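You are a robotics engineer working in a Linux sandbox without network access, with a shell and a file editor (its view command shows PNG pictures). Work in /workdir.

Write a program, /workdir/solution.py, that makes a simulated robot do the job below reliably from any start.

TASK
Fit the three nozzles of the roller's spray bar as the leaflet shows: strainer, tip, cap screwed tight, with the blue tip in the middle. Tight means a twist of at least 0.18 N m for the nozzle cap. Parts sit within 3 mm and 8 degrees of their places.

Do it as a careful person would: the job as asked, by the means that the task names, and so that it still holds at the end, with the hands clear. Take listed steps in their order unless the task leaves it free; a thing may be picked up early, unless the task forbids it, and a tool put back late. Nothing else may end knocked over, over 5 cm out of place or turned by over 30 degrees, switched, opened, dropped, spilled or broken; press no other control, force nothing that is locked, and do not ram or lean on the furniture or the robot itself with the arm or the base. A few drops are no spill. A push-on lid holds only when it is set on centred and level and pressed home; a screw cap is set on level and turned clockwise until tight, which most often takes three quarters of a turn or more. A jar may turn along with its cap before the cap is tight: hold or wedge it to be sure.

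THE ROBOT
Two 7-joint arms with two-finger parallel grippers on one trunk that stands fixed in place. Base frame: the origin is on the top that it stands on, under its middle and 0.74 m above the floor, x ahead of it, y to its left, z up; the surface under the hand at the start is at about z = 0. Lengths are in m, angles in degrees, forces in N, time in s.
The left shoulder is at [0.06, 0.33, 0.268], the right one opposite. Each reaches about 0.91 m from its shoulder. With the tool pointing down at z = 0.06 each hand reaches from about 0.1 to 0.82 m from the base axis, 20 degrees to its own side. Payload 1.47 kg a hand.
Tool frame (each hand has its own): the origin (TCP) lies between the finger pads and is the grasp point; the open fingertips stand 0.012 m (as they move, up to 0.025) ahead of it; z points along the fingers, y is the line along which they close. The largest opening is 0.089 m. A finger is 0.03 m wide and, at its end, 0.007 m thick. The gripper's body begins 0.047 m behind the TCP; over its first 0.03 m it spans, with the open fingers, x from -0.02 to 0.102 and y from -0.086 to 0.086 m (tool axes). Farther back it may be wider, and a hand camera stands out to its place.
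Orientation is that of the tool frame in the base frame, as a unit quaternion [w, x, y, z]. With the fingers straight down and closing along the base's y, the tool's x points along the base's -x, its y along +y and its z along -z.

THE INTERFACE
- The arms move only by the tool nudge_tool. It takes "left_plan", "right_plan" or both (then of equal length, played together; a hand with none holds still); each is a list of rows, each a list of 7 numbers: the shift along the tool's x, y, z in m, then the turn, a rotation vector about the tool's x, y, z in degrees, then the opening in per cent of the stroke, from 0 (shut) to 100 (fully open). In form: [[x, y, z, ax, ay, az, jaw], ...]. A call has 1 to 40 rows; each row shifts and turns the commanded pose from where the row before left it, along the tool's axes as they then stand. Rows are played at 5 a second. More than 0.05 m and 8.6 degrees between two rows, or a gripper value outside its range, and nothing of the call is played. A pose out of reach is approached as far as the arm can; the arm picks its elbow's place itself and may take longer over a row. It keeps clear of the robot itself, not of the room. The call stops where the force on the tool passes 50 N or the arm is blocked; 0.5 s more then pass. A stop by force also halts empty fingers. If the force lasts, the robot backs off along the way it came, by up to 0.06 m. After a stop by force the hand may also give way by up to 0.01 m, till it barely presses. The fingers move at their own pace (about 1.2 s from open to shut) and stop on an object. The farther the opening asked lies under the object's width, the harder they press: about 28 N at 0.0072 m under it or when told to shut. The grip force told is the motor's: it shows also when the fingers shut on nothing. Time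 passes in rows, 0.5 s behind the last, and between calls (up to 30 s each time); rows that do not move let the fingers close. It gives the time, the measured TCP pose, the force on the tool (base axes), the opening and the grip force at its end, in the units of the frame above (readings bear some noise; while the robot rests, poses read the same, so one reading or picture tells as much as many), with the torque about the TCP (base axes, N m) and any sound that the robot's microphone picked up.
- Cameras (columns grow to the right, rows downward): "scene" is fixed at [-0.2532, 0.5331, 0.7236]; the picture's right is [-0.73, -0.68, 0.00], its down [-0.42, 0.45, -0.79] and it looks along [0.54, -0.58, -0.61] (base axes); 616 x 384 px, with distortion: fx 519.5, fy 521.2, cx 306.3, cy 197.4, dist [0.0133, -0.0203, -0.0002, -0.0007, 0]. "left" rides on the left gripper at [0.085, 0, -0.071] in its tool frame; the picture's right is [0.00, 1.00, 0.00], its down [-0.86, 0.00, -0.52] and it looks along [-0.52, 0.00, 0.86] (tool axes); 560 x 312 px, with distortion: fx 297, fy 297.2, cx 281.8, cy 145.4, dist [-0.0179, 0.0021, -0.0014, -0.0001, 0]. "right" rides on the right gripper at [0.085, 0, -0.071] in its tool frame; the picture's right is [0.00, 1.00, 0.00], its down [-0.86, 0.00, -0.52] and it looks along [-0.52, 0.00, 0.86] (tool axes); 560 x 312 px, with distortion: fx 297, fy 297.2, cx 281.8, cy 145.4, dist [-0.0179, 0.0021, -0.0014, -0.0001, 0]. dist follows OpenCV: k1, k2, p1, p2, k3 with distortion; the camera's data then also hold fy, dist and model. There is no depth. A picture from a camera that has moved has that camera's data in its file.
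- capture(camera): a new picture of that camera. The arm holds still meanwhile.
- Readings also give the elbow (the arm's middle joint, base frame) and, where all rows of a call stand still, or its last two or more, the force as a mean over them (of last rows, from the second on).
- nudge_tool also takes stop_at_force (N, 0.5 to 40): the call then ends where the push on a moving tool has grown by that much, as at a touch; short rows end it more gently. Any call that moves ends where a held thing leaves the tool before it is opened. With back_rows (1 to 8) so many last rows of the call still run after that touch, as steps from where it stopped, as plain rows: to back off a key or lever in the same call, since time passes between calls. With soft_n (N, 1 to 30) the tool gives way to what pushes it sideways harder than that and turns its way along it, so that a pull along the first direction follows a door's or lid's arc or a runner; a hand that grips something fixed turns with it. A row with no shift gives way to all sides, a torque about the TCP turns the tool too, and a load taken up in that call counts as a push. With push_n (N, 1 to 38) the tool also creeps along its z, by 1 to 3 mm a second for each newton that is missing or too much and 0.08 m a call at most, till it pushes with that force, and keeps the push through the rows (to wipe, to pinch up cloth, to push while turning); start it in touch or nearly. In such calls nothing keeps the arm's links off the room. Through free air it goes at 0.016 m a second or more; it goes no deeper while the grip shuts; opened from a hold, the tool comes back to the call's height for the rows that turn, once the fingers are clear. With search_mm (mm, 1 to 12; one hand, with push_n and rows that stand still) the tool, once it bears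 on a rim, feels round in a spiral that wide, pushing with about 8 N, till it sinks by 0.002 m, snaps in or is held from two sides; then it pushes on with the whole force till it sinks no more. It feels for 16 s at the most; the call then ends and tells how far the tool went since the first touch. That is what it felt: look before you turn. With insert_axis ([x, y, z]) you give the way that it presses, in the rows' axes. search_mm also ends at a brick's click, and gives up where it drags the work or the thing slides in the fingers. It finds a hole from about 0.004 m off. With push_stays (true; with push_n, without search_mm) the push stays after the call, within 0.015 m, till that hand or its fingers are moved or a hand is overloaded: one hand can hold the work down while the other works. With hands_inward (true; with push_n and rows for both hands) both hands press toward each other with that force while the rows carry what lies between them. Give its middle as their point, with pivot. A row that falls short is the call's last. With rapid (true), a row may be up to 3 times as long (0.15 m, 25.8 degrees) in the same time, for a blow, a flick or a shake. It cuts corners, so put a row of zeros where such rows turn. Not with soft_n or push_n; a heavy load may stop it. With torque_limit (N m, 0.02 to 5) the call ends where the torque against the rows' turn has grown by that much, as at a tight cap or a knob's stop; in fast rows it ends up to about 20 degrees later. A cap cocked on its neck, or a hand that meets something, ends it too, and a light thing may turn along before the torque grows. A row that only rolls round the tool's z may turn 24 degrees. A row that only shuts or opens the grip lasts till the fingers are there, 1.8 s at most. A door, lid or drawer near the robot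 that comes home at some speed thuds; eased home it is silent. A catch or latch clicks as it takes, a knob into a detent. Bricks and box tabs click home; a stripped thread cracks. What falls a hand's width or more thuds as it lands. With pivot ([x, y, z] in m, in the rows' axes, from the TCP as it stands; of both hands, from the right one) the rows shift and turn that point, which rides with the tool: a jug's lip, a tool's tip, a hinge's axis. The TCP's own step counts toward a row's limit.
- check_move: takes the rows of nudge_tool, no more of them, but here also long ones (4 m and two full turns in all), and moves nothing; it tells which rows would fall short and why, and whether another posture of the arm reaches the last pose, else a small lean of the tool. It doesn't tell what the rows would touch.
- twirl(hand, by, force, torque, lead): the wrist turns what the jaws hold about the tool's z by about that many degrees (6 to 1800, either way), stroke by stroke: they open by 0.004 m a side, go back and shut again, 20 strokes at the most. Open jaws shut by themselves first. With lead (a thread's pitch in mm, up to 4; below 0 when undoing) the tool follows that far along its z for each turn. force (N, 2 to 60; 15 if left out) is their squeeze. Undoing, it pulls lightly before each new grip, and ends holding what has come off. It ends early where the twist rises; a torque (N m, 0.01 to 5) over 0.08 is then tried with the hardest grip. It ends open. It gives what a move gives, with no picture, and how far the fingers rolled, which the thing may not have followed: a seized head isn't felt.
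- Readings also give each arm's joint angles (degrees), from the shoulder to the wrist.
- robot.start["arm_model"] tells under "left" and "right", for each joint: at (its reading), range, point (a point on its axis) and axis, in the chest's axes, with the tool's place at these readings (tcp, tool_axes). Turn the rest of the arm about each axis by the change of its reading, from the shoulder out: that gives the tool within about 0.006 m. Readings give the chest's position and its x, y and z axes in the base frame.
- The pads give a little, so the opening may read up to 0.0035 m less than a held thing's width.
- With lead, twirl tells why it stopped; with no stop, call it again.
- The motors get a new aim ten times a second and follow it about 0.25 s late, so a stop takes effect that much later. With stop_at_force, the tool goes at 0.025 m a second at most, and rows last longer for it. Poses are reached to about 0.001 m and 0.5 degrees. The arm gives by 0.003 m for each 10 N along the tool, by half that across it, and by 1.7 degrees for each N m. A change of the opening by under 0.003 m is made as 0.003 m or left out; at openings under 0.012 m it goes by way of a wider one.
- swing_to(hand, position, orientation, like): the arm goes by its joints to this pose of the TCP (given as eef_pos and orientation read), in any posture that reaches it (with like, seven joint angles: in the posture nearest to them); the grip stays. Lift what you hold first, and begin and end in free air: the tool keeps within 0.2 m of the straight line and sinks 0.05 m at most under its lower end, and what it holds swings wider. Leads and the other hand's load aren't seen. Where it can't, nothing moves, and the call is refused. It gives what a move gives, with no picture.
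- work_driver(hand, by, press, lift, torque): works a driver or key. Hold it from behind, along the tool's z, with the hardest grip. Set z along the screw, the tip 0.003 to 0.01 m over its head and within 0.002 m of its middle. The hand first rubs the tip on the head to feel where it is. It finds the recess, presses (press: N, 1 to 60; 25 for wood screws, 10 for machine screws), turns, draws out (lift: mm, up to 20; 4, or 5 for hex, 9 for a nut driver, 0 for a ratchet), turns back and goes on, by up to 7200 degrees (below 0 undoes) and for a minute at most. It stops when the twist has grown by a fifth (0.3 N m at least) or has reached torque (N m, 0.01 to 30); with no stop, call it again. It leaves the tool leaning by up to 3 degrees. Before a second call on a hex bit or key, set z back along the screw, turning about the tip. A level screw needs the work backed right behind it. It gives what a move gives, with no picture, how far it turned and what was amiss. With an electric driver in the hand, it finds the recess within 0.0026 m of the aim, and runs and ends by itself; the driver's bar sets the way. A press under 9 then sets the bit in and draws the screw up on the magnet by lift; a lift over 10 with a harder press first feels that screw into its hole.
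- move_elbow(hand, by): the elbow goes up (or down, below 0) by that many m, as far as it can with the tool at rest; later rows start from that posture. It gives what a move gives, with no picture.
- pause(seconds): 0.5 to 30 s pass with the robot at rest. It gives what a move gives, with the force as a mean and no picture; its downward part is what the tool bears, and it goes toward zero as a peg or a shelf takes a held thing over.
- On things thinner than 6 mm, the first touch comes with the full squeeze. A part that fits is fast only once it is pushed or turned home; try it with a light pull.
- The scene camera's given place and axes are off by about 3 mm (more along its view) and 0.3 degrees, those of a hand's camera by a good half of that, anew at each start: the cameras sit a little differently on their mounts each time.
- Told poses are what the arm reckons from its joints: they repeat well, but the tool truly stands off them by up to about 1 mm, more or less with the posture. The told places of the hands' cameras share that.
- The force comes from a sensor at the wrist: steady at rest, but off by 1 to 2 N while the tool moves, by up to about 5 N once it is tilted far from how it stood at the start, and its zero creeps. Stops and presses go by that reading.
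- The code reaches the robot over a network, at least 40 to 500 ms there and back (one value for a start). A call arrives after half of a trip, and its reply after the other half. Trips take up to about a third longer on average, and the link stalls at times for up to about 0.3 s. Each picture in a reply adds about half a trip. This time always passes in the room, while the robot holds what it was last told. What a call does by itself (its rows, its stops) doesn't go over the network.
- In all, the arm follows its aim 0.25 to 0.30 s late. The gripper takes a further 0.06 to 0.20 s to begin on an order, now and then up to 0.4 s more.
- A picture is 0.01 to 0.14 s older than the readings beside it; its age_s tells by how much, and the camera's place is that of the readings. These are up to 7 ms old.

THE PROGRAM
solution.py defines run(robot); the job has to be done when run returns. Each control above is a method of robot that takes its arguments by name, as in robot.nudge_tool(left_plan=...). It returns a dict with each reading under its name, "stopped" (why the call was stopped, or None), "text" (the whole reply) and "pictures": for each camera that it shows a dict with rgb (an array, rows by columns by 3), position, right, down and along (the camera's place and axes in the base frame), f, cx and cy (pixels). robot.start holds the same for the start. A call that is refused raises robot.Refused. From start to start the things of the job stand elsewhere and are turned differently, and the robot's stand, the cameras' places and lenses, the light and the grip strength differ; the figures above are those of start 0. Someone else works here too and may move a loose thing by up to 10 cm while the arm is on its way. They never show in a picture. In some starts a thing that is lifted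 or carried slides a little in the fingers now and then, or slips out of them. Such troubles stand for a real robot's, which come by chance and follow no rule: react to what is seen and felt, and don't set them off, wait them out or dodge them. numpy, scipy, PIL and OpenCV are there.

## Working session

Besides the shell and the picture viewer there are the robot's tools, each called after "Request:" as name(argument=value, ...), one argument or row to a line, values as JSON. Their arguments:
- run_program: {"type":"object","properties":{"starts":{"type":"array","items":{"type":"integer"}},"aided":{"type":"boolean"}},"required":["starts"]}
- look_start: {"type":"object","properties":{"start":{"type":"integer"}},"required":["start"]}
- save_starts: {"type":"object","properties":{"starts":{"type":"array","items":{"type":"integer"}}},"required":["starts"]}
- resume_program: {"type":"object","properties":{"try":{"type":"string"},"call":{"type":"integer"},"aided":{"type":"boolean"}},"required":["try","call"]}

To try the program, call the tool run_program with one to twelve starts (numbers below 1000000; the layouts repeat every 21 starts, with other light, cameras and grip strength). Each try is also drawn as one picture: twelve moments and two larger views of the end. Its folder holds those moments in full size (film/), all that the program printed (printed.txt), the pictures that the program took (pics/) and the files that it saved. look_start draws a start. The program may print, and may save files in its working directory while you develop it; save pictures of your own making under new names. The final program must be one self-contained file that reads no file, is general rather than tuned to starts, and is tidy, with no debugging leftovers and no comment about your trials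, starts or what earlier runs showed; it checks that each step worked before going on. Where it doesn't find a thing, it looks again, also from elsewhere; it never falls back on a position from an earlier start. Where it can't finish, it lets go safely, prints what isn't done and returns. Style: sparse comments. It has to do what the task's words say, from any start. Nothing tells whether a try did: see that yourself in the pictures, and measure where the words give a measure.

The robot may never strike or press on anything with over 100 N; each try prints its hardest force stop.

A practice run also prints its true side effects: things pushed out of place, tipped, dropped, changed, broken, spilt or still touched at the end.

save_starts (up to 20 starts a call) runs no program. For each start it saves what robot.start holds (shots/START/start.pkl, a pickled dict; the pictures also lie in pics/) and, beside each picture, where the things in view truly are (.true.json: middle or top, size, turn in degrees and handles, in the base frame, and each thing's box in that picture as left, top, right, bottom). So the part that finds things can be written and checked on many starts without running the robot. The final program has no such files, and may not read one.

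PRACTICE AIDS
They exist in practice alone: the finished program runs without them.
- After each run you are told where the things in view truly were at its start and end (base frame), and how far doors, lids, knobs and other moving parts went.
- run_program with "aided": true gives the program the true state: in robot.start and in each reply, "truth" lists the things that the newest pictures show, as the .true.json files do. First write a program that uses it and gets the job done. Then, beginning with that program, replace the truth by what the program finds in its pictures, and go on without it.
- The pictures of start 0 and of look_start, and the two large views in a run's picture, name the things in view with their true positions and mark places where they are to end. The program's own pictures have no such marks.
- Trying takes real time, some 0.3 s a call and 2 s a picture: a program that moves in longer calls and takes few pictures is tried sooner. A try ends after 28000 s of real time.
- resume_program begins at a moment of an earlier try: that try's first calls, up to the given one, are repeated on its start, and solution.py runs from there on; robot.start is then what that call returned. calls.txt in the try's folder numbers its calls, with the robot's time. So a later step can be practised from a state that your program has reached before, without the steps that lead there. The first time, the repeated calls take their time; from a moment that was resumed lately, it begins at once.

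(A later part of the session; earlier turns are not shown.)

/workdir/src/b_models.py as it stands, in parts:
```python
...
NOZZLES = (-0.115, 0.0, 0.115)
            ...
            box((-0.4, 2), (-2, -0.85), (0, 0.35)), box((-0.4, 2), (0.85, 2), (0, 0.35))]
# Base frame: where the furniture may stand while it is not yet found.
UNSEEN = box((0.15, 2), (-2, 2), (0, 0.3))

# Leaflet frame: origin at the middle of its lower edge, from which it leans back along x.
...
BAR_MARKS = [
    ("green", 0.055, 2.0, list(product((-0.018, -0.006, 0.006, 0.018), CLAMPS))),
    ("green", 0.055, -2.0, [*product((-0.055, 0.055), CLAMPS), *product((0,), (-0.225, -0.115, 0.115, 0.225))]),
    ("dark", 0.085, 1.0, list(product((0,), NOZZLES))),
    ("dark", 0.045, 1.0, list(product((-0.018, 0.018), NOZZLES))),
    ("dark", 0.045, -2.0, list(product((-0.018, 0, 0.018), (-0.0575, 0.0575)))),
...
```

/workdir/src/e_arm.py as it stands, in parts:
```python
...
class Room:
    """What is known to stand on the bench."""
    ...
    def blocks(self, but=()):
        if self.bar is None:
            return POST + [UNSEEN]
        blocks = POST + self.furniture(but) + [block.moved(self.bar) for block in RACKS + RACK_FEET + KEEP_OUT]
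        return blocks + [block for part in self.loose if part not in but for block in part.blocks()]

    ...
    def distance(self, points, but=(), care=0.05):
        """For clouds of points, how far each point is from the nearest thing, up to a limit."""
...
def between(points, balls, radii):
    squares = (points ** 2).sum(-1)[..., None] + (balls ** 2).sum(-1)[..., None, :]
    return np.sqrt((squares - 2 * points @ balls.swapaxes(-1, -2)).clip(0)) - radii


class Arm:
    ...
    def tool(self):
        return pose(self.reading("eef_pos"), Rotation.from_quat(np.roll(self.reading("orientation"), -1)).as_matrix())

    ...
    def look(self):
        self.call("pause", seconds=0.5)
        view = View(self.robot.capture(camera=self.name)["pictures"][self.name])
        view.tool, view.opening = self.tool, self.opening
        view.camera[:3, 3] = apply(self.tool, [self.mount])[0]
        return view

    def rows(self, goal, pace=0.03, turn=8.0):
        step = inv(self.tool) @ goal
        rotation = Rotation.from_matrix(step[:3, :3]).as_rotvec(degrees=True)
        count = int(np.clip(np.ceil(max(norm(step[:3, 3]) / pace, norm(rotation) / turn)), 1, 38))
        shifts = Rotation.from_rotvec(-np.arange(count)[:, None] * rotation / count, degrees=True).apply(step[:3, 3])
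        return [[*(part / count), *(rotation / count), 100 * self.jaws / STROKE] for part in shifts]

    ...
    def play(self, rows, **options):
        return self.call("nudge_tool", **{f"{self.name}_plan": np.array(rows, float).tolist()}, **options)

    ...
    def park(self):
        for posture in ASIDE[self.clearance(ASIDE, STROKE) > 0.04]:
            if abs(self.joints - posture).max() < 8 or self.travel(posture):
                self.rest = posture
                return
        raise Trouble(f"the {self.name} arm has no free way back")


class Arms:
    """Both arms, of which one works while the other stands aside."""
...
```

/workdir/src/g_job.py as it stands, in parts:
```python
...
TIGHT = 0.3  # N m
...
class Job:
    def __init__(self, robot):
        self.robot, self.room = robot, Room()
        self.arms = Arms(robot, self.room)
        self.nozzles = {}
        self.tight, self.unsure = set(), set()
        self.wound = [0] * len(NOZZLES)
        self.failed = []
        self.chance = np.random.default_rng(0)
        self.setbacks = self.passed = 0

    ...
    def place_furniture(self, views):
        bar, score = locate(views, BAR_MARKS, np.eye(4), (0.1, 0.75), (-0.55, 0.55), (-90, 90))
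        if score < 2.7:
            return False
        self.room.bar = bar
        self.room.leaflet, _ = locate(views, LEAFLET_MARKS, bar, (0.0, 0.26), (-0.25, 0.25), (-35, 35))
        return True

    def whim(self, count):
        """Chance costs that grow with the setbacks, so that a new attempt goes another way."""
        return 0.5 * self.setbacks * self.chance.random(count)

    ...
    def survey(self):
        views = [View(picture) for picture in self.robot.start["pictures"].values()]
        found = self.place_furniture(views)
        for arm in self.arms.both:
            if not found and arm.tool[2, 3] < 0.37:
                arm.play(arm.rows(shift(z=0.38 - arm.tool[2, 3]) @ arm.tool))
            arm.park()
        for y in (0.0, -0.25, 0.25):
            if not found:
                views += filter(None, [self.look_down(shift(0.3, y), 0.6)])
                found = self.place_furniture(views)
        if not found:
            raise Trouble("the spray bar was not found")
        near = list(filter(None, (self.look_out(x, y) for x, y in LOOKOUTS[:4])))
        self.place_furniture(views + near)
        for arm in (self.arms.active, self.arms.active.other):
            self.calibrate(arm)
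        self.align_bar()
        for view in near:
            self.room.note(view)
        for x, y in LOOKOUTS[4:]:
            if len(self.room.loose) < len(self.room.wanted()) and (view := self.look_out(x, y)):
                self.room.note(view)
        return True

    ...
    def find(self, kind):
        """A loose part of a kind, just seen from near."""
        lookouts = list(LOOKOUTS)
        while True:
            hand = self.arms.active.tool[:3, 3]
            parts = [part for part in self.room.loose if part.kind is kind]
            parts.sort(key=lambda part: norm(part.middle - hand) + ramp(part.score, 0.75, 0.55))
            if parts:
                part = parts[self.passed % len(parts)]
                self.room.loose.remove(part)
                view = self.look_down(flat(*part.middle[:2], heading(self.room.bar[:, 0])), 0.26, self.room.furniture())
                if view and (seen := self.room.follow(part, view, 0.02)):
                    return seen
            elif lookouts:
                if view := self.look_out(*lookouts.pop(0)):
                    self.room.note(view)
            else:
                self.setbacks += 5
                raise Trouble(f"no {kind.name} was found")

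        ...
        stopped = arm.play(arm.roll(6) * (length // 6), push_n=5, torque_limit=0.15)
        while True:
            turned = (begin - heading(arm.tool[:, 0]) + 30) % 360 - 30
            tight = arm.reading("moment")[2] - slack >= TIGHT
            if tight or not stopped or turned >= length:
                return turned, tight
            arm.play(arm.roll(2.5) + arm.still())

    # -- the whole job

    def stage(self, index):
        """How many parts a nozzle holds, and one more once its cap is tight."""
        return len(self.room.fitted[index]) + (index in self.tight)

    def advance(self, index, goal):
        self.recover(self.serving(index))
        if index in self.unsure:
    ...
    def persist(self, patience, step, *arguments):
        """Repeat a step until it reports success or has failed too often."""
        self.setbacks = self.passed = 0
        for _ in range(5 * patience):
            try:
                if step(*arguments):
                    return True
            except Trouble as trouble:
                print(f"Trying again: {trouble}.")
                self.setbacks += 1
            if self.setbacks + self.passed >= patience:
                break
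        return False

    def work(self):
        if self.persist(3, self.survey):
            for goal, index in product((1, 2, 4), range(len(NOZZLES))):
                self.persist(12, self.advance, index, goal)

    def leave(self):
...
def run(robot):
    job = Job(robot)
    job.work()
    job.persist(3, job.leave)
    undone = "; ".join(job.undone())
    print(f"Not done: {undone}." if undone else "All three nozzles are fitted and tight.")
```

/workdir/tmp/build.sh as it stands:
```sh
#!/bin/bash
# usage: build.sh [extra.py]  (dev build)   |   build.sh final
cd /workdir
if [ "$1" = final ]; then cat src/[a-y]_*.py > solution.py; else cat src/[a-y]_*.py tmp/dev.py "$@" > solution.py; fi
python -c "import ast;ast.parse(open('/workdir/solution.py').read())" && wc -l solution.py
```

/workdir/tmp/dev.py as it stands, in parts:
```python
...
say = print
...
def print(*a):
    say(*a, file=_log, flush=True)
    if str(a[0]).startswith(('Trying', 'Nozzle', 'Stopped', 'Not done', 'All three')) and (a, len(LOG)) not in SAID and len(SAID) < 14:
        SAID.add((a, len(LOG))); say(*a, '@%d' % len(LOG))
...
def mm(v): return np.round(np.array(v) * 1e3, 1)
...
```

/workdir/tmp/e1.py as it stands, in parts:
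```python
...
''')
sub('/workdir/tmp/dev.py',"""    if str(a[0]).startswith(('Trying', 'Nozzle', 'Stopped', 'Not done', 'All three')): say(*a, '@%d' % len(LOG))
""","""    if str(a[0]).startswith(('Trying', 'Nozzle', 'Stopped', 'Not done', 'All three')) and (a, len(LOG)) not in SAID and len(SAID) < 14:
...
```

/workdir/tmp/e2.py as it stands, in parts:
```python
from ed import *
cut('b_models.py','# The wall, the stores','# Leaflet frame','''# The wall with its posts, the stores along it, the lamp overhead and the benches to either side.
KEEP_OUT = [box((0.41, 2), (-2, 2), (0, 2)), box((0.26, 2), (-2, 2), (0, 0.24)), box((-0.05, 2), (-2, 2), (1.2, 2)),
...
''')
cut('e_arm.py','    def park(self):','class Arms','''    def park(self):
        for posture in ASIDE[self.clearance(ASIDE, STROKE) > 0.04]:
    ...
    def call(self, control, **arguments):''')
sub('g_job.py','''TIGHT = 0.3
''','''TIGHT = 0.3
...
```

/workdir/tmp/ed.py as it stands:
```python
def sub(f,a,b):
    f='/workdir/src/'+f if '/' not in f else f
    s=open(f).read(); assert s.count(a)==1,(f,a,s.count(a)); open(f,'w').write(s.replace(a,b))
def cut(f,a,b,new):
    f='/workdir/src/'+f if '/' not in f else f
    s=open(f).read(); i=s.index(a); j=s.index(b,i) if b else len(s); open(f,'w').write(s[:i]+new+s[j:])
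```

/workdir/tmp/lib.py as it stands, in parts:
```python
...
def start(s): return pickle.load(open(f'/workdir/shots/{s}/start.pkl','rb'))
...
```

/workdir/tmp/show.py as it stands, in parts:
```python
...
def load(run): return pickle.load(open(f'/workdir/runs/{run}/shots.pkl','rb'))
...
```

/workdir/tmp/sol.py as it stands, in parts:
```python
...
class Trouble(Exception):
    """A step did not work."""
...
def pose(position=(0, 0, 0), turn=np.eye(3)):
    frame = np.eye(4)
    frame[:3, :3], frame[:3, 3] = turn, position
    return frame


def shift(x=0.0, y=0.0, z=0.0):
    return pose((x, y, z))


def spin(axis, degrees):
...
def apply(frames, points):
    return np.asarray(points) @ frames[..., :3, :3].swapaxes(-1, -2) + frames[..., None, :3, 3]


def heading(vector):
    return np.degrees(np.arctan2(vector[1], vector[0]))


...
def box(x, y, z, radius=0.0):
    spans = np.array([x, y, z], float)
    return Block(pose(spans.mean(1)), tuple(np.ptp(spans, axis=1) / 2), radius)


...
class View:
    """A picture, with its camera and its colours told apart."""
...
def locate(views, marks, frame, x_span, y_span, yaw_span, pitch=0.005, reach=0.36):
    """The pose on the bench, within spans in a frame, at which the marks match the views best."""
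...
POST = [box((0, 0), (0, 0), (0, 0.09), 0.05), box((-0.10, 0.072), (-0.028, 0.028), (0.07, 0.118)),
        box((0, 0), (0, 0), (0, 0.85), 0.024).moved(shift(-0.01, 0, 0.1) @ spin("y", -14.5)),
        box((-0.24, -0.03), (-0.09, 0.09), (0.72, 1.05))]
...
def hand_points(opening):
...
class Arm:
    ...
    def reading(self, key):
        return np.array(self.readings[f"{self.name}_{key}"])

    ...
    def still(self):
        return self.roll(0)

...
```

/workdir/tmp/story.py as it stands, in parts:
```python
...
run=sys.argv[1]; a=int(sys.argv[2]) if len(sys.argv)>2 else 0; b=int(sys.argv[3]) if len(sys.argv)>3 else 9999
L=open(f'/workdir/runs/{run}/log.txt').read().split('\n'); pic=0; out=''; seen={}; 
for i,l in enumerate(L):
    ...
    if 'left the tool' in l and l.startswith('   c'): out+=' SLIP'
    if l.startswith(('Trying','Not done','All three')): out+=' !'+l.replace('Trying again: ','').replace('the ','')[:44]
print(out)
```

View /workdir/tmp/v.png

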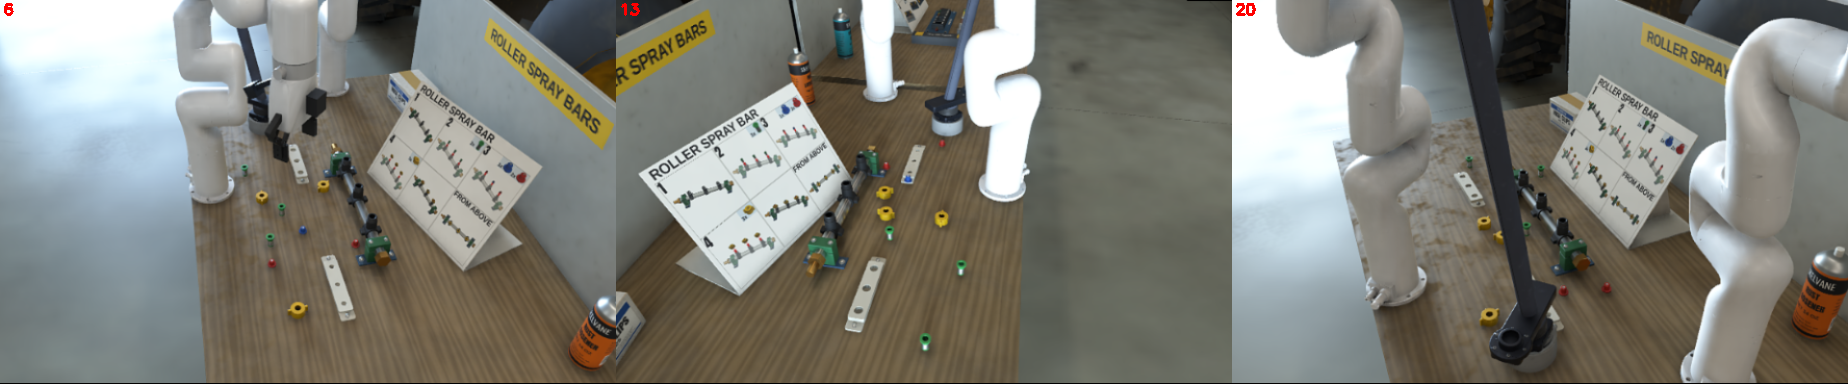

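```bash
cd /workdir/tmp; python - <<'E'
from ed import *
sub('b_models.py','''# Base frame: where the furniture may stand while it is not yet found.
UNSEEN = box((0.15, 2), (-2, 2), (0, 0.3))
''','')
sub('e_arm.py','''        if self.bar is None:
            return POST + [UNSEEN]
''','')
sub('g_job.py','''    def whim(self, count):''','''    def find_furniture(self):
        """Until the room is known, the hands only rise a little and tilt at the wrist to look round."""
        if self.place_furniture(self.views):
            return True
        for arm in self.arms.both:
            arm.play(arm.rows(shift(z=max(0.35 - arm.tool[2, 3], 0.01)) @ arm.tool))
        wrists = [arm.tool @ shift(z=-0.25) for arm in self.arms.both]
        for roll in (0, 25, -25):
            for arm, wrist in zip(self.arms.both, wrists):
                arm.play(arm.rows(wrist @ spin("y", 30) @ spin("x", roll) @ shift(z=0.25)))
                self.views.append(arm.look())
            if self.place_furniture(self.views):
                return True
        raise Trouble("the spray bar was not found")

    def whim(self, count):''')
cut('g_job.py','''        views = [View(picture) for picture in self.robot.start''','''        near = list(''','''        for arm in self.arms.both:
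            arm.park()
''')
sub('g_job.py','self.place_furniture(views + near)','self.place_furniture(self.views + near)')
sub('g_job.py','''        self.robot, self.room = robot, Room()
        self.arms = Arms(robot, self.room)
''','''        self.room = Room()
        self.arms = Arms(robot, self.room)
        self.views = [View(picture) for picture in robot.start["pictures"].values()]
''')
sub('g_job.py','''        if self.persist(3, self.survey):
            for goal, index in product((1, 2, 4), range(len(NOZZLES))):
                self.persist(12, self.advance, index, goal)
''','''        if not self.persist(1, self.find_furniture):
            return
        if self.persist(3, self.survey):
            for goal, index in product((1, 2, 4), range(len(NOZZLES))):
                self.persist(12, self.advance, index, goal)
        self.persist(3, self.leave)
''')
sub('g_job.py','''    job.persist(3, job.leave)
''','')
sub('g_job.py','print(f"Trying again: {trouble}.")','print(f"Setback: {trouble}.")')
sub('/workdir/tmp/dev.py',"('Trying',","('Setback',")
sub('/workdir/tmp/story.py',"('Trying',","('Setback','Trying',")
sub('/workdir/tmp/story.py',".replace('Trying again: ','')",".replace('Trying again: ','').replace('Setback: ','')")
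sub('/workdir/tmp/story.py',"pic=0; out=''","pic=0; mode='?'; out=''")
E
grep -n "self.robot" ../src/g_job.py; sed -n '/^KEEP_OUT/,+6p' ../src/b_models.py
cat > x_blind.py <<'E'

# test hook: start pictures do not show the bar; stop after the survey
_pf = Job.place_furniture
def pf(self, views):
    if len(views) == 3: return False
    r = _pf(self, views); say('views', len(views), r, '%.2f' % locate(views, BAR_MARKS, np.eye(4), (0.1, 0.75), (-0.55, 0.55), (-90, 90))[1], 'own', '%.2f' % locate(views[3:], BAR_MARKS, np.eye(4), (0.1, 0.75), (-0.55, 0.55), (-90, 90))[1], r and mm(self.room.bar[:2, 3]), r and mm(self.room.leaflet[:2, 3])); return r
Job.place_furniture = pf
Job.work = lambda self: say(self.persist(1, self.find_furniture) and self.persist(3, self.survey), len(self.room.loose))
Job.undone = lambda self: ['test']
E
./build.sh tmp/x_blind.py
cat > t32.py <<'E'
from lib import *
import os
TB=pickle.load(open('layouts.pkl','rb')); R=[]
for s in sorted(int(d) for d in os.listdir('/workdir/shots')):
    S=start(s); room=Room(*TB[s%21]); T={}
    for h in ('left','right'):
        t=pose(S[h+'_eef_pos'],Rotation.from_quat(np.roll(S[h+'_orientation'],-1)).as_matrix()); t=shift(z=max(0.35-t[2,3],0.01))@t
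        T[h]=np.array([t]+[t@shift(z=-0.25)@spin('y',p)@spin('x',r)@shift(z=0.25) for p,r in ((15,0),(30,0),(30,25),(30,-25))])
    P={h:apply(T[h],hand_points(0.089)) for h in T}
    R.append((s,min(room.distance(P[h],care=0.2).min() for h in P),min(between(a[::5],b[::5],0).min() for a in P['left'] for b in P['right'])))
print(sorted((round(r[1],3),r[0]) for r in R)[:6]); print(sorted((round(r[2],3),r[0]) for r in R)[:6])
E
python t32.py
```

```text
KEEP_OUT = [box((0.41, 2), (-2, 2), (0, 2)), box((0.26, 2), (-2, 2), (0, 0.24)), box((-0.05, 2), (-2, 2), (1.2, 2)),
            box((-0.4, 2), (-2, -0.85), (0, 0.35)), box((-0.4, 2), (0.85, 2), (0, 0.35))]

# Leaflet frame: origin at the middle of its lower edge, from which it leans back along x.
LEAN = 27
LEAFLET = box((0, 0.002), around(0, 0.21), (0, 0.305)).moved(spin("y", LEAN))

1628 solution.py
[(np.float64(0.066), 82), (np.float64(0.067), 39), (np.float64(0.067), 77), (np.float64(0.067), 103), (np.float64(0.069), 31), (np.float64(0.074), 72)]
[(np.float64(0.003), 0), (np.float64(0.004), 3), (np.float64(0.005), 80), (np.float64(0.007), 23), (np.float64(0.008), 17), (np.float64(0.012), 12)]
```

```bash
cd /workdir/tmp; python - <<'E'
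from ed import *
sub('g_job.py','''        for roll in (0, 25, -25):''','''        for pitch in (30, 15, 42):''')
sub('g_job.py','''spin("y", 30) @ spin("x", roll) @ shift(z=0.25)''','''spin("y", pitch) @ shift(z=0.25)''')
sub('/workdir/tmp/t32.py','((15,0),(30,0),(30,25),(30,-25))','((15,0),(30,0),(42,0))')
E
python t32.py; ./build.sh tmp/x_blind.py
```

```text
[(np.float64(0.066), 82), (np.float64(0.067), 39), (np.float64(0.067), 77), (np.float64(0.067), 103), (np.float64(0.069), 31), (np.float64(0.074), 72)]
[(np.float64(0.089), 80), (np.float64(0.091), 23), (np.float64(0.095), 3), (np.float64(0.099), 38), (np.float64(0.102), 9), (np.float64(0.108), 89)]
1628 solution.py
```

Request:
run_program(
  starts=[60,6,13,20],
  aided=true,
)

```text
start 60: the program ran to its end; ended at 124 s after 75 calls; force stops 0; side effects: none; picture: runs/041_start60/film.png
truly, at the start (base frame, m): nozzle strainer middle [0.294, 0.346, 0.016], turned -144.0 degrees; nozzle strainer middle [0.331, 0.229, 0.016], turned 46.0 degrees; nozzle strainer middle [0.137, 0.015, 0.016], turned 4.0 degrees; nozzle cap middle [0.128, -0.051, 0.009], turned 140.0 degrees; nozzle cap middle [0.017, 0.115, 0.009], turned 156.0 degrees; nozzle cap middle [0.147, 0.096, 0.009], turned -143.0 degrees; spray bar leaflet middle [0.482, -0.059, 0.133], turned -92.0 degrees; hose clips box middle [0.665, 0.42, 0.045], turned -84.0 degrees
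truly, at the end (base frame, m): nozzle strainer middle [0.294, 0.346, 0.016], turned -144.0 degrees; nozzle strainer middle [0.331, 0.229, 0.016], turned 46.0 degrees; blue spray tip middle [0.082, -0.121, 0.011], turned 164.0 degrees; nozzle strainer middle [0.137, 0.015, 0.016], turned 4.0 degrees; nozzle cap middle [0.128, -0.051, 0.009], turned 140.0 degrees; nozzle cap middle [0.017, 0.115, 0.009], turned 156.0 degrees; nozzle cap middle [0.147, 0.096, 0.009], turned -143.0 degrees; spray bar leaflet middle [0.482, -0.059, 0.133], turned -92.0 degrees
views 5 True 5.25 own 4.31 [325. -50.] [385.  -51.6]
views 9 True 11.20 own 10.27 [330. -50.] [385. -55.]
True 9
Not done: test. @18

start 6: the program ran to its end; ended at 99 s after 67 calls; force stops 0; side effects: none; picture: runs/041_start6/film.png
truly, at the start (base frame, m): nozzle strainer middle [0.284, -0.309, 0.016], turned 130.0 degrees; red spray tip middle [0.366, -0.469, 0.011], turned 136.0 degrees; nozzle strainer middle [0.1, -0.231, 0.016], turned -163.0 degrees; blue spray tip middle [0.368, -0.336, 0.011], turned 65.0 degrees; nozzle strainer middle [0.323, -0.415, 0.016], turned 86.0 degrees; red spray tip middle [0.504, -0.304, 0.011], turned -55.0 degrees; nozzle cap middle [0.206, -0.292, 0.009], turned -52.0 degrees; nozzle cap middle [0.323, -0.16, 0.009], turned -98.0 degrees; nozzle cap middle [0.493, -0.548, 0.009], turned 50.0 degrees; spray bar leaflet middle [0.624, -0.051, 0.133], turned -29.0 degrees
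truly, at the end (base frame, m): nozzle strainer middle [0.284, -0.309, 0.016], turned 130.0 degrees; red spray tip middle [0.366, -0.469, 0.011], turned 136.0 degrees; nozzle strainer middle [0.1, -0.231, 0.016], turned -163.0 degrees; blue spray tip middle [0.368, -0.336, 0.011], turned 65.0 degrees; nozzle strainer middle [0.323, -0.415, 0.016], turned 86.0 degrees; red spray tip middle [0.504, -0.304, 0.011], turned -55.0 degrees; nozzle cap middle [0.206, -0.292, 0.009], turned -52.0 degrees; nozzle cap middle [0.323, -0.16, 0.009], turned -98.0 degrees; nozzle cap middle [0.493, -0.548, 0.009], turned 50.0 degrees; spray bar leaflet middle [0.624, -0.051, 0.133], turned -29.0 degrees
views 5 True 9.87 own 3.63 [ 445. -195.] [ 568.7 -134.9]
views 9 True 15.87 own 9.74 [ 445. -195.] [ 572.3 -131.4]
True 9
Not done: test. @16

start 13: the program ran to its end; ended at 155 s after 88 calls; force stops 0; side effects: none; picture: runs/041_start13/film.png
truly, at the start (base frame, m): nozzle strainer middle [0.501, 0.612, 0.016], turned -6.0 degrees; red spray tip middle [0.277, 0.085, 0.011], turned -45.0 degrees; nozzle strainer middle [0.337, 0.507, 0.016], turned -12.0 degrees; blue spray tip middle [0.261, 0.175, 0.015], turned -158.0 degrees; nozzle strainer middle [0.41, 0.33, 0.016], turned 97.0 degrees; red spray tip middle [0.076, 0.077, 0.011], turned -160.0 degrees; nozzle cap middle [0.34, 0.184, 0.009], turned -13.0 degrees; nozzle cap middle [0.275, 0.349, 0.009], turned 49.0 degrees; nozzle cap middle [0.378, 0.257, 0.009], turned 126.0 degrees; spray bar leaflet middle [0.616, 0.115, 0.133], turned -151.0 degrees
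truly, at the end (base frame, m): nozzle strainer middle [0.501, 0.612, 0.016], turned -6.0 degrees; red spray tip middle [0.277, 0.085, 0.011], turned -45.0 degrees; nozzle strainer middle [0.337, 0.507, 0.016], turned -12.0 degrees; blue spray tip middle [0.261, 0.175, 0.015], turned -158.0 degrees; nozzle strainer middle [0.41, 0.33, 0.016], turned 97.0 degrees; red spray tip middle [0.076, 0.077, 0.011], turned -160.0 degrees; nozzle cap middle [0.34, 0.184, 0.009], turned -13.0 degrees; nozzle cap middle [0.275, 0.349, 0.009], turned 49.0 degrees; nozzle cap middle [0.378, 0.257, 0.009], turned 126.0 degrees
views 5 True 10.16 own 2.84 [440. 190.] [567.3 197.1]
views 9 True 16.81 own 9.80 [440. 190.] [567.3 197.1]
True 9
Not done: test. @18

start 20: the program ran to its end; ended at 123 s after 80 calls; force stops 0; side effects: none; picture: runs/041_start20/film.png
truly, at the start (base frame, m): nozzle strainer middle [0.573, 0.423, 0.016], turned -143.0 degrees; red spray tip middle [0.162, -0.01, 0.011], turned 28.0 degrees; nozzle strainer middle [0.326, 0.14, 0.016], turned -3.0 degrees; blue spray tip middle [0.347, 0.042, 0.011], turned 87.0 degrees; nozzle strainer middle [0.598, 0.207, 0.016], turned -68.0 degrees; red spray tip middle [0.204, -0.091, 0.011], turned -60.0 degrees; nozzle cap middle [0.285, 0.184, 0.009], turned -71.0 degrees; nozzle cap middle [0.32, 0.251, 0.009], turned 174.0 degrees; nozzle cap middle [0.041, 0.102, 0.009], turned 152.0 degrees; spray bar leaflet middle [0.57, -0.019, 0.133], turned -134.0 degrees
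truly, at the end (base frame, m): nozzle strainer middle [0.573, 0.423, 0.016], turned -143.0 degrees; red spray tip middle [0.162, -0.01, 0.011], turned 28.0 degrees; nozzle strainer middle [0.326, 0.14, 0.016], turned -3.0 degrees; blue spray tip middle [0.347, 0.042, 0.011], turned 87.0 degrees; nozzle strainer middle [0.598, 0.207, 0.016], turned -68.0 degrees; red spray tip middle [0.204, -0.091, 0.011], turned -60.0 degrees; nozzle cap middle [0.285, 0.184, 0.009], turned -71.0 degrees; nozzle cap middle [0.32, 0.251, 0.009], turned 174.0 degrees; nozzle cap middle [0.041, 0.102, 0.009], turned 152.0 degrees; spray bar leaflet middle [0.57, -0.019, 0.133], turned -134.0 degrees
views 5 True 9.85 own 4.00 [375. 120.] [505.8  45.8]
views 9 True 16.58 own 10.67 [375. 120.] [505.8  45.8]
True 9
Not done: test. @18
```

```bash
cd /workdir/tmp; python story.py 036_start40 25 48; python story.py 036_start61 25 48; awk '/pic 33 /,/pic 37 /' ../runs/036_start40/log.txt | cut -c1-190 | head -40; python - <<'E'
from ed import *
cut('g_job.py','''        while True:
            turned = (begin''','''    # -- the whole job''','''        for _ in range(length // 2):
            turned = (begin - heading(arm.tool[:, 0]) + 30) % 360 - 30
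            tight = arm.reading("moment")[2] - slack >= TIGHT
            if tight or not stopped or turned >= length:
                break
            arm.play(arm.roll(2.5) + arm.still())
        return turned, tight

''')
E
```

```text
@25 L strainer ? [71, -158] t0/0 e1 sc0.84 w20.9 set
@30 R red tip shift [244, -411] t0/0 e1 sc0.90 w12.8 put
@33 R red tip fit [378, -551] t0/0 e2 sc0.93 w5.2 !red tip was not gripped as meant.
@38 R red tip shift [461, -583] t110/111 e1 sc0.88 w20.3 put
@42 R red tip fit  w12.8 set
@46 R blue tip fit [281, -187] t0/0 e1 sc0.94 w12.8 set

@25 L strainer ? [72, -157] t0/0 e1 sc0.84 w20.8 set
@30 R red tip shift [244, -411] t0/0 e1 sc0.91 w12.8 put
@33 R red tip fit [381, -550] t0/0 e1 sc0.93 w12.8 set
@37 L blue tip fit [282, -187] t0/0 e1 sc0.93 w12.8 set
@41 R red tip fit [550, -336] t0/0 e1 sc0.93 w12.8 set
@45 R cap fit [136, -5] t0/0 e1 sc0.89 w32.6 set s s
   pic 33 sight call 184
     + pic 33 red tip [ 377.5 -550.9   10.5] tilt 0 yaw 0 sc 0.93 | err(tool) [1.  1.1 0.5] tilt 0 yaw -109.0 det 1420
     loose 6 of 6
   c185 371.6 r swing  [ 378.  -551.   105.6] yaw -135.0 q [-28  -4  -7 144  -1  40 101] w 31.6 F [0.2 0.1 0.3] Mz -0.01  
 > take right red tip 
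   c186 377.2 r nudge 24 5 [ 377.5 -550.2   35.7] yaw -135.0 q [-28   7  -7 146   2  27  99] w 31.6 F [0.2 0.  0.3] Mz 0.0  
   c187 378.5 r nudge 1 [ 377.8 -551.3   35.5] yaw -135.0 q [-28   7  -7 146   2  27  99] w 5.2 F [0.1 0.  0.2] Mz 0.0  
   c188 380.0 r nudge 1 [ 377.8 -551.3   35.5] yaw -134.8 q [-28   7  -7 146   2  27  99] w 32.5 F [0.1 0.1 0.2] Mz 0.0  
   c189 381.8 r nudge 5 [ 376.6 -551.   106.6] yaw -135.3 q [-27  -5  -8 144  -1  40 101] w 32.5 F [0.1 0.  0.2] Mz 0.01  
Trying again: the red tip was not gripped as meant.
 > find red tip
   c190 383.6 r swing  [ 418.4 -510.8  148.4] yaw -134.9 q [-13  10   4 122 -33  76 141] w 32.5 F [ 0.8 -0.1  1. ] Mz -0.07  
   c191 385.4 r nudge 1 [ 418.  -510.9  148.1] yaw -134.9 q [-13  10   4 122 -33  76 142] w 88.7 F [0.2 0.1 0.9] Mz -0.02  
   pic 34 look_from call 193
     + pic 34 red tip [ 460.8 -583.3    9.3] tilt 110 yaw 156 sc 0.96 | err(tool) [0.5 1.4 0.1] tilt 111 yaw -117.0 det 1078
     loose 6 of 6
   c194 389.2 r swing  [ 501.3 -542.6  148.1] yaw -134.9 q [-13  25   2 101 -33  81 137] w 88.7 F [0.2 0.3 1.1] Mz -0.01  
   pic 35 look_from call 196
     + pic 35 red tip [ 461.4 -583.2    9.3] tilt 110 yaw 157 sc 0.94 | err(tool) [ 0.1  1.  -0.3] tilt 111 yaw -117.0 det 1176
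     loose 6 of 6
 > pick red tip fitting_grasps 
 > find red tip
   c197 392.4 r swing  [ 501.3 -542.6  147.8] yaw -134.9 q [-13  25   2 101 -33  81 137] w 88.7 F [0.2 0.3 1.1] Mz -0.01  
   pic 36 look_from call 199
     + pic 36 red tip [ 461.4 -583.2    9.3] tilt 110 yaw 157 sc 0.94 | err(tool) [ 0.1  1.  -0.2] tilt 111 yaw -117.0 det 1176
     loose 6 of 6
 > pick red tip shifting_grasps
   c200 397.0 r nudge 1 [ 501.8 -542.6  148. ] yaw -134.9 q [-13  25   2 101 -33  81 137] w 31.9 F [0.4 0.2 1.2] Mz -0.02  
   c201 400.9 r swing  [ 474.3 -588.5  101.4] yaw -22.8 q [-33  17   1 116  -2  52  -8] w 31.9 F [0.  0.1 0.4] Mz -0.01  
   pic 37 sight call 203
```

```bash
cd /workdir; sed -n '183,190p' runs/036_start40/calls.txt | cut -c1-140; cat > solution.py <<'E'
def run(robot):
    for cam in ("right", "scene"):
        r = robot.capture(camera=cam)
        t = r["truth"]; t = t if isinstance(t, list) else t["things"]
        print(cam, r.get("clock"), [(x["centre"], x.get("tilt")) for x in t if "red" in x["name"]])
E
```

```text
183 377.2 s nudge_tool
184 378.5 s nudge_tool
185 380.0 s nudge_tool
186 381.8 s nudge_tool
187 383.6 s swing_to
188 385.4 s nudge_tool
189 386.6 s pause
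190 386.9 s capture
```

Request:
resume_program(
  try="036_start40",
  call=186,
  aided=true,
)

```text
start 40: the program ran to its end; ended at 381 s after 2 calls; force stops 0; side effects: none; picture: runs/042_start40/film.png
truly, at the start (base frame, m): nozzle strainer middle [0.071, -0.157, 0.016], turned 141.0 degrees; red spray tip middle [0.244, -0.411, 0.011], turned -49.0 degrees; nozzle strainer middle [0.331, -0.249, 0.016], turned -136.0 degrees; blue spray tip middle [0.282, -0.187, 0.011], turned -120.0 degrees; nozzle strainer middle [0.425, -0.293, 0.016], turned -30.0 degrees; red spray tip middle [0.55, -0.336, 0.011], turned -123.0 degrees; nozzle cap middle [0.355, -0.458, 0.009], turned 91.0 degrees; nozzle cap middle [0.137, -0.005, 0.009], turned -4.0 degrees; nozzle cap middle [0.348, -0.327, 0.009], turned -119.0 degrees; spray bar leaflet middle [0.505, -0.096, 0.133], turned -42.0 degrees
truly, at the end (base frame, m): nozzle strainer middle [0.293, -0.109, 0.08], turned -173.0 degrees; red spray tip middle [0.452, -0.578, 0.009], turned -112.0 degrees; nozzle strainer middle [0.374, -0.191, 0.08], turned -117.0 degrees; blue spray tip middle [0.282, -0.187, 0.011], turned -120.0 degrees; nozzle strainer middle [0.456, -0.273, 0.08], turned -28.0 degrees; red spray tip middle [0.55, -0.336, 0.011], turned -123.0 degrees; nozzle cap middle [0.355, -0.458, 0.009], turned 91.0 degrees; nozzle cap middle [0.137, -0.005, 0.009], turned -4.0 degrees; nozzle cap middle [0.348, -0.327, 0.009], turned -119.0 degrees
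right None [([0.452, -0.578, 0.009], 111), ([0.55, -0.336, 0.011], 0)]
scene None [([0.452, -0.578, 0.009], 111), ([0.55, -0.336, 0.011], 0)]
```

Request:
resume_program(
  try="036_start40",
  call=183,
  aided=true,
)

```text
start 40: the program ran to its end; ended at 376 s after 2 calls; force stops 0; side effects: none; picture: runs/043_start40/film.png
truly, at the start (base frame, m): nozzle strainer middle [0.071, -0.157, 0.016], turned 141.0 degrees; red spray tip middle [0.244, -0.411, 0.011], turned -49.0 degrees; nozzle strainer middle [0.331, -0.249, 0.016], turned -136.0 degrees; blue spray tip middle [0.282, -0.187, 0.011], turned -120.0 degrees; nozzle strainer middle [0.425, -0.293, 0.016], turned -30.0 degrees; red spray tip middle [0.55, -0.336, 0.011], turned -123.0 degrees; nozzle cap middle [0.355, -0.458, 0.009], turned 91.0 degrees; nozzle cap middle [0.137, -0.005, 0.009], turned -4.0 degrees; nozzle cap middle [0.348, -0.327, 0.009], turned -119.0 degrees; spray bar leaflet middle [0.505, -0.096, 0.133], turned -42.0 degrees
truly, at the end (base frame, m): red spray tip middle [0.452, -0.578, 0.009], turned -112.0 degrees; nozzle strainer middle [0.374, -0.191, 0.08], turned -117.0 degrees; blue spray tip middle [0.282, -0.187, 0.011], turned -120.0 degrees; nozzle strainer middle [0.456, -0.273, 0.08], turned -28.0 degrees; red spray tip middle [0.55, -0.336, 0.011], turned -123.0 degrees; nozzle cap middle [0.355, -0.458, 0.009], turned 91.0 degrees; nozzle cap middle [0.137, -0.005, 0.009], turned -4.0 degrees; nozzle cap middle [0.348, -0.327, 0.009], turned -119.0 degrees
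right None [([0.452, -0.578, 0.009], 111), ([0.55, -0.336, 0.011], 0)]
scene None [([0.452, -0.578, 0.009], 111), ([0.55, -0.336, 0.011], 0)]
```

```bash
cd /workdir; tmp/build.sh final; awk 'length>120' solution.py; python -m pyflakes solution.py 2>&1 | head; grep -n "open(\|pickle\|truth\|print(" solution.py; md5sum solution.py; cp solution.py tmp/final_v1.py
```

```text
1540 solution.py
python3.13: No module named pyflakes
1503:                print(f"Setback: {trouble}.")
1540:    print(f"Not done: {undone}." if undone else "All three nozzles are fitted and tight.")
a82e7f07c3a39a03aa771577d2e0b122  solution.py
```

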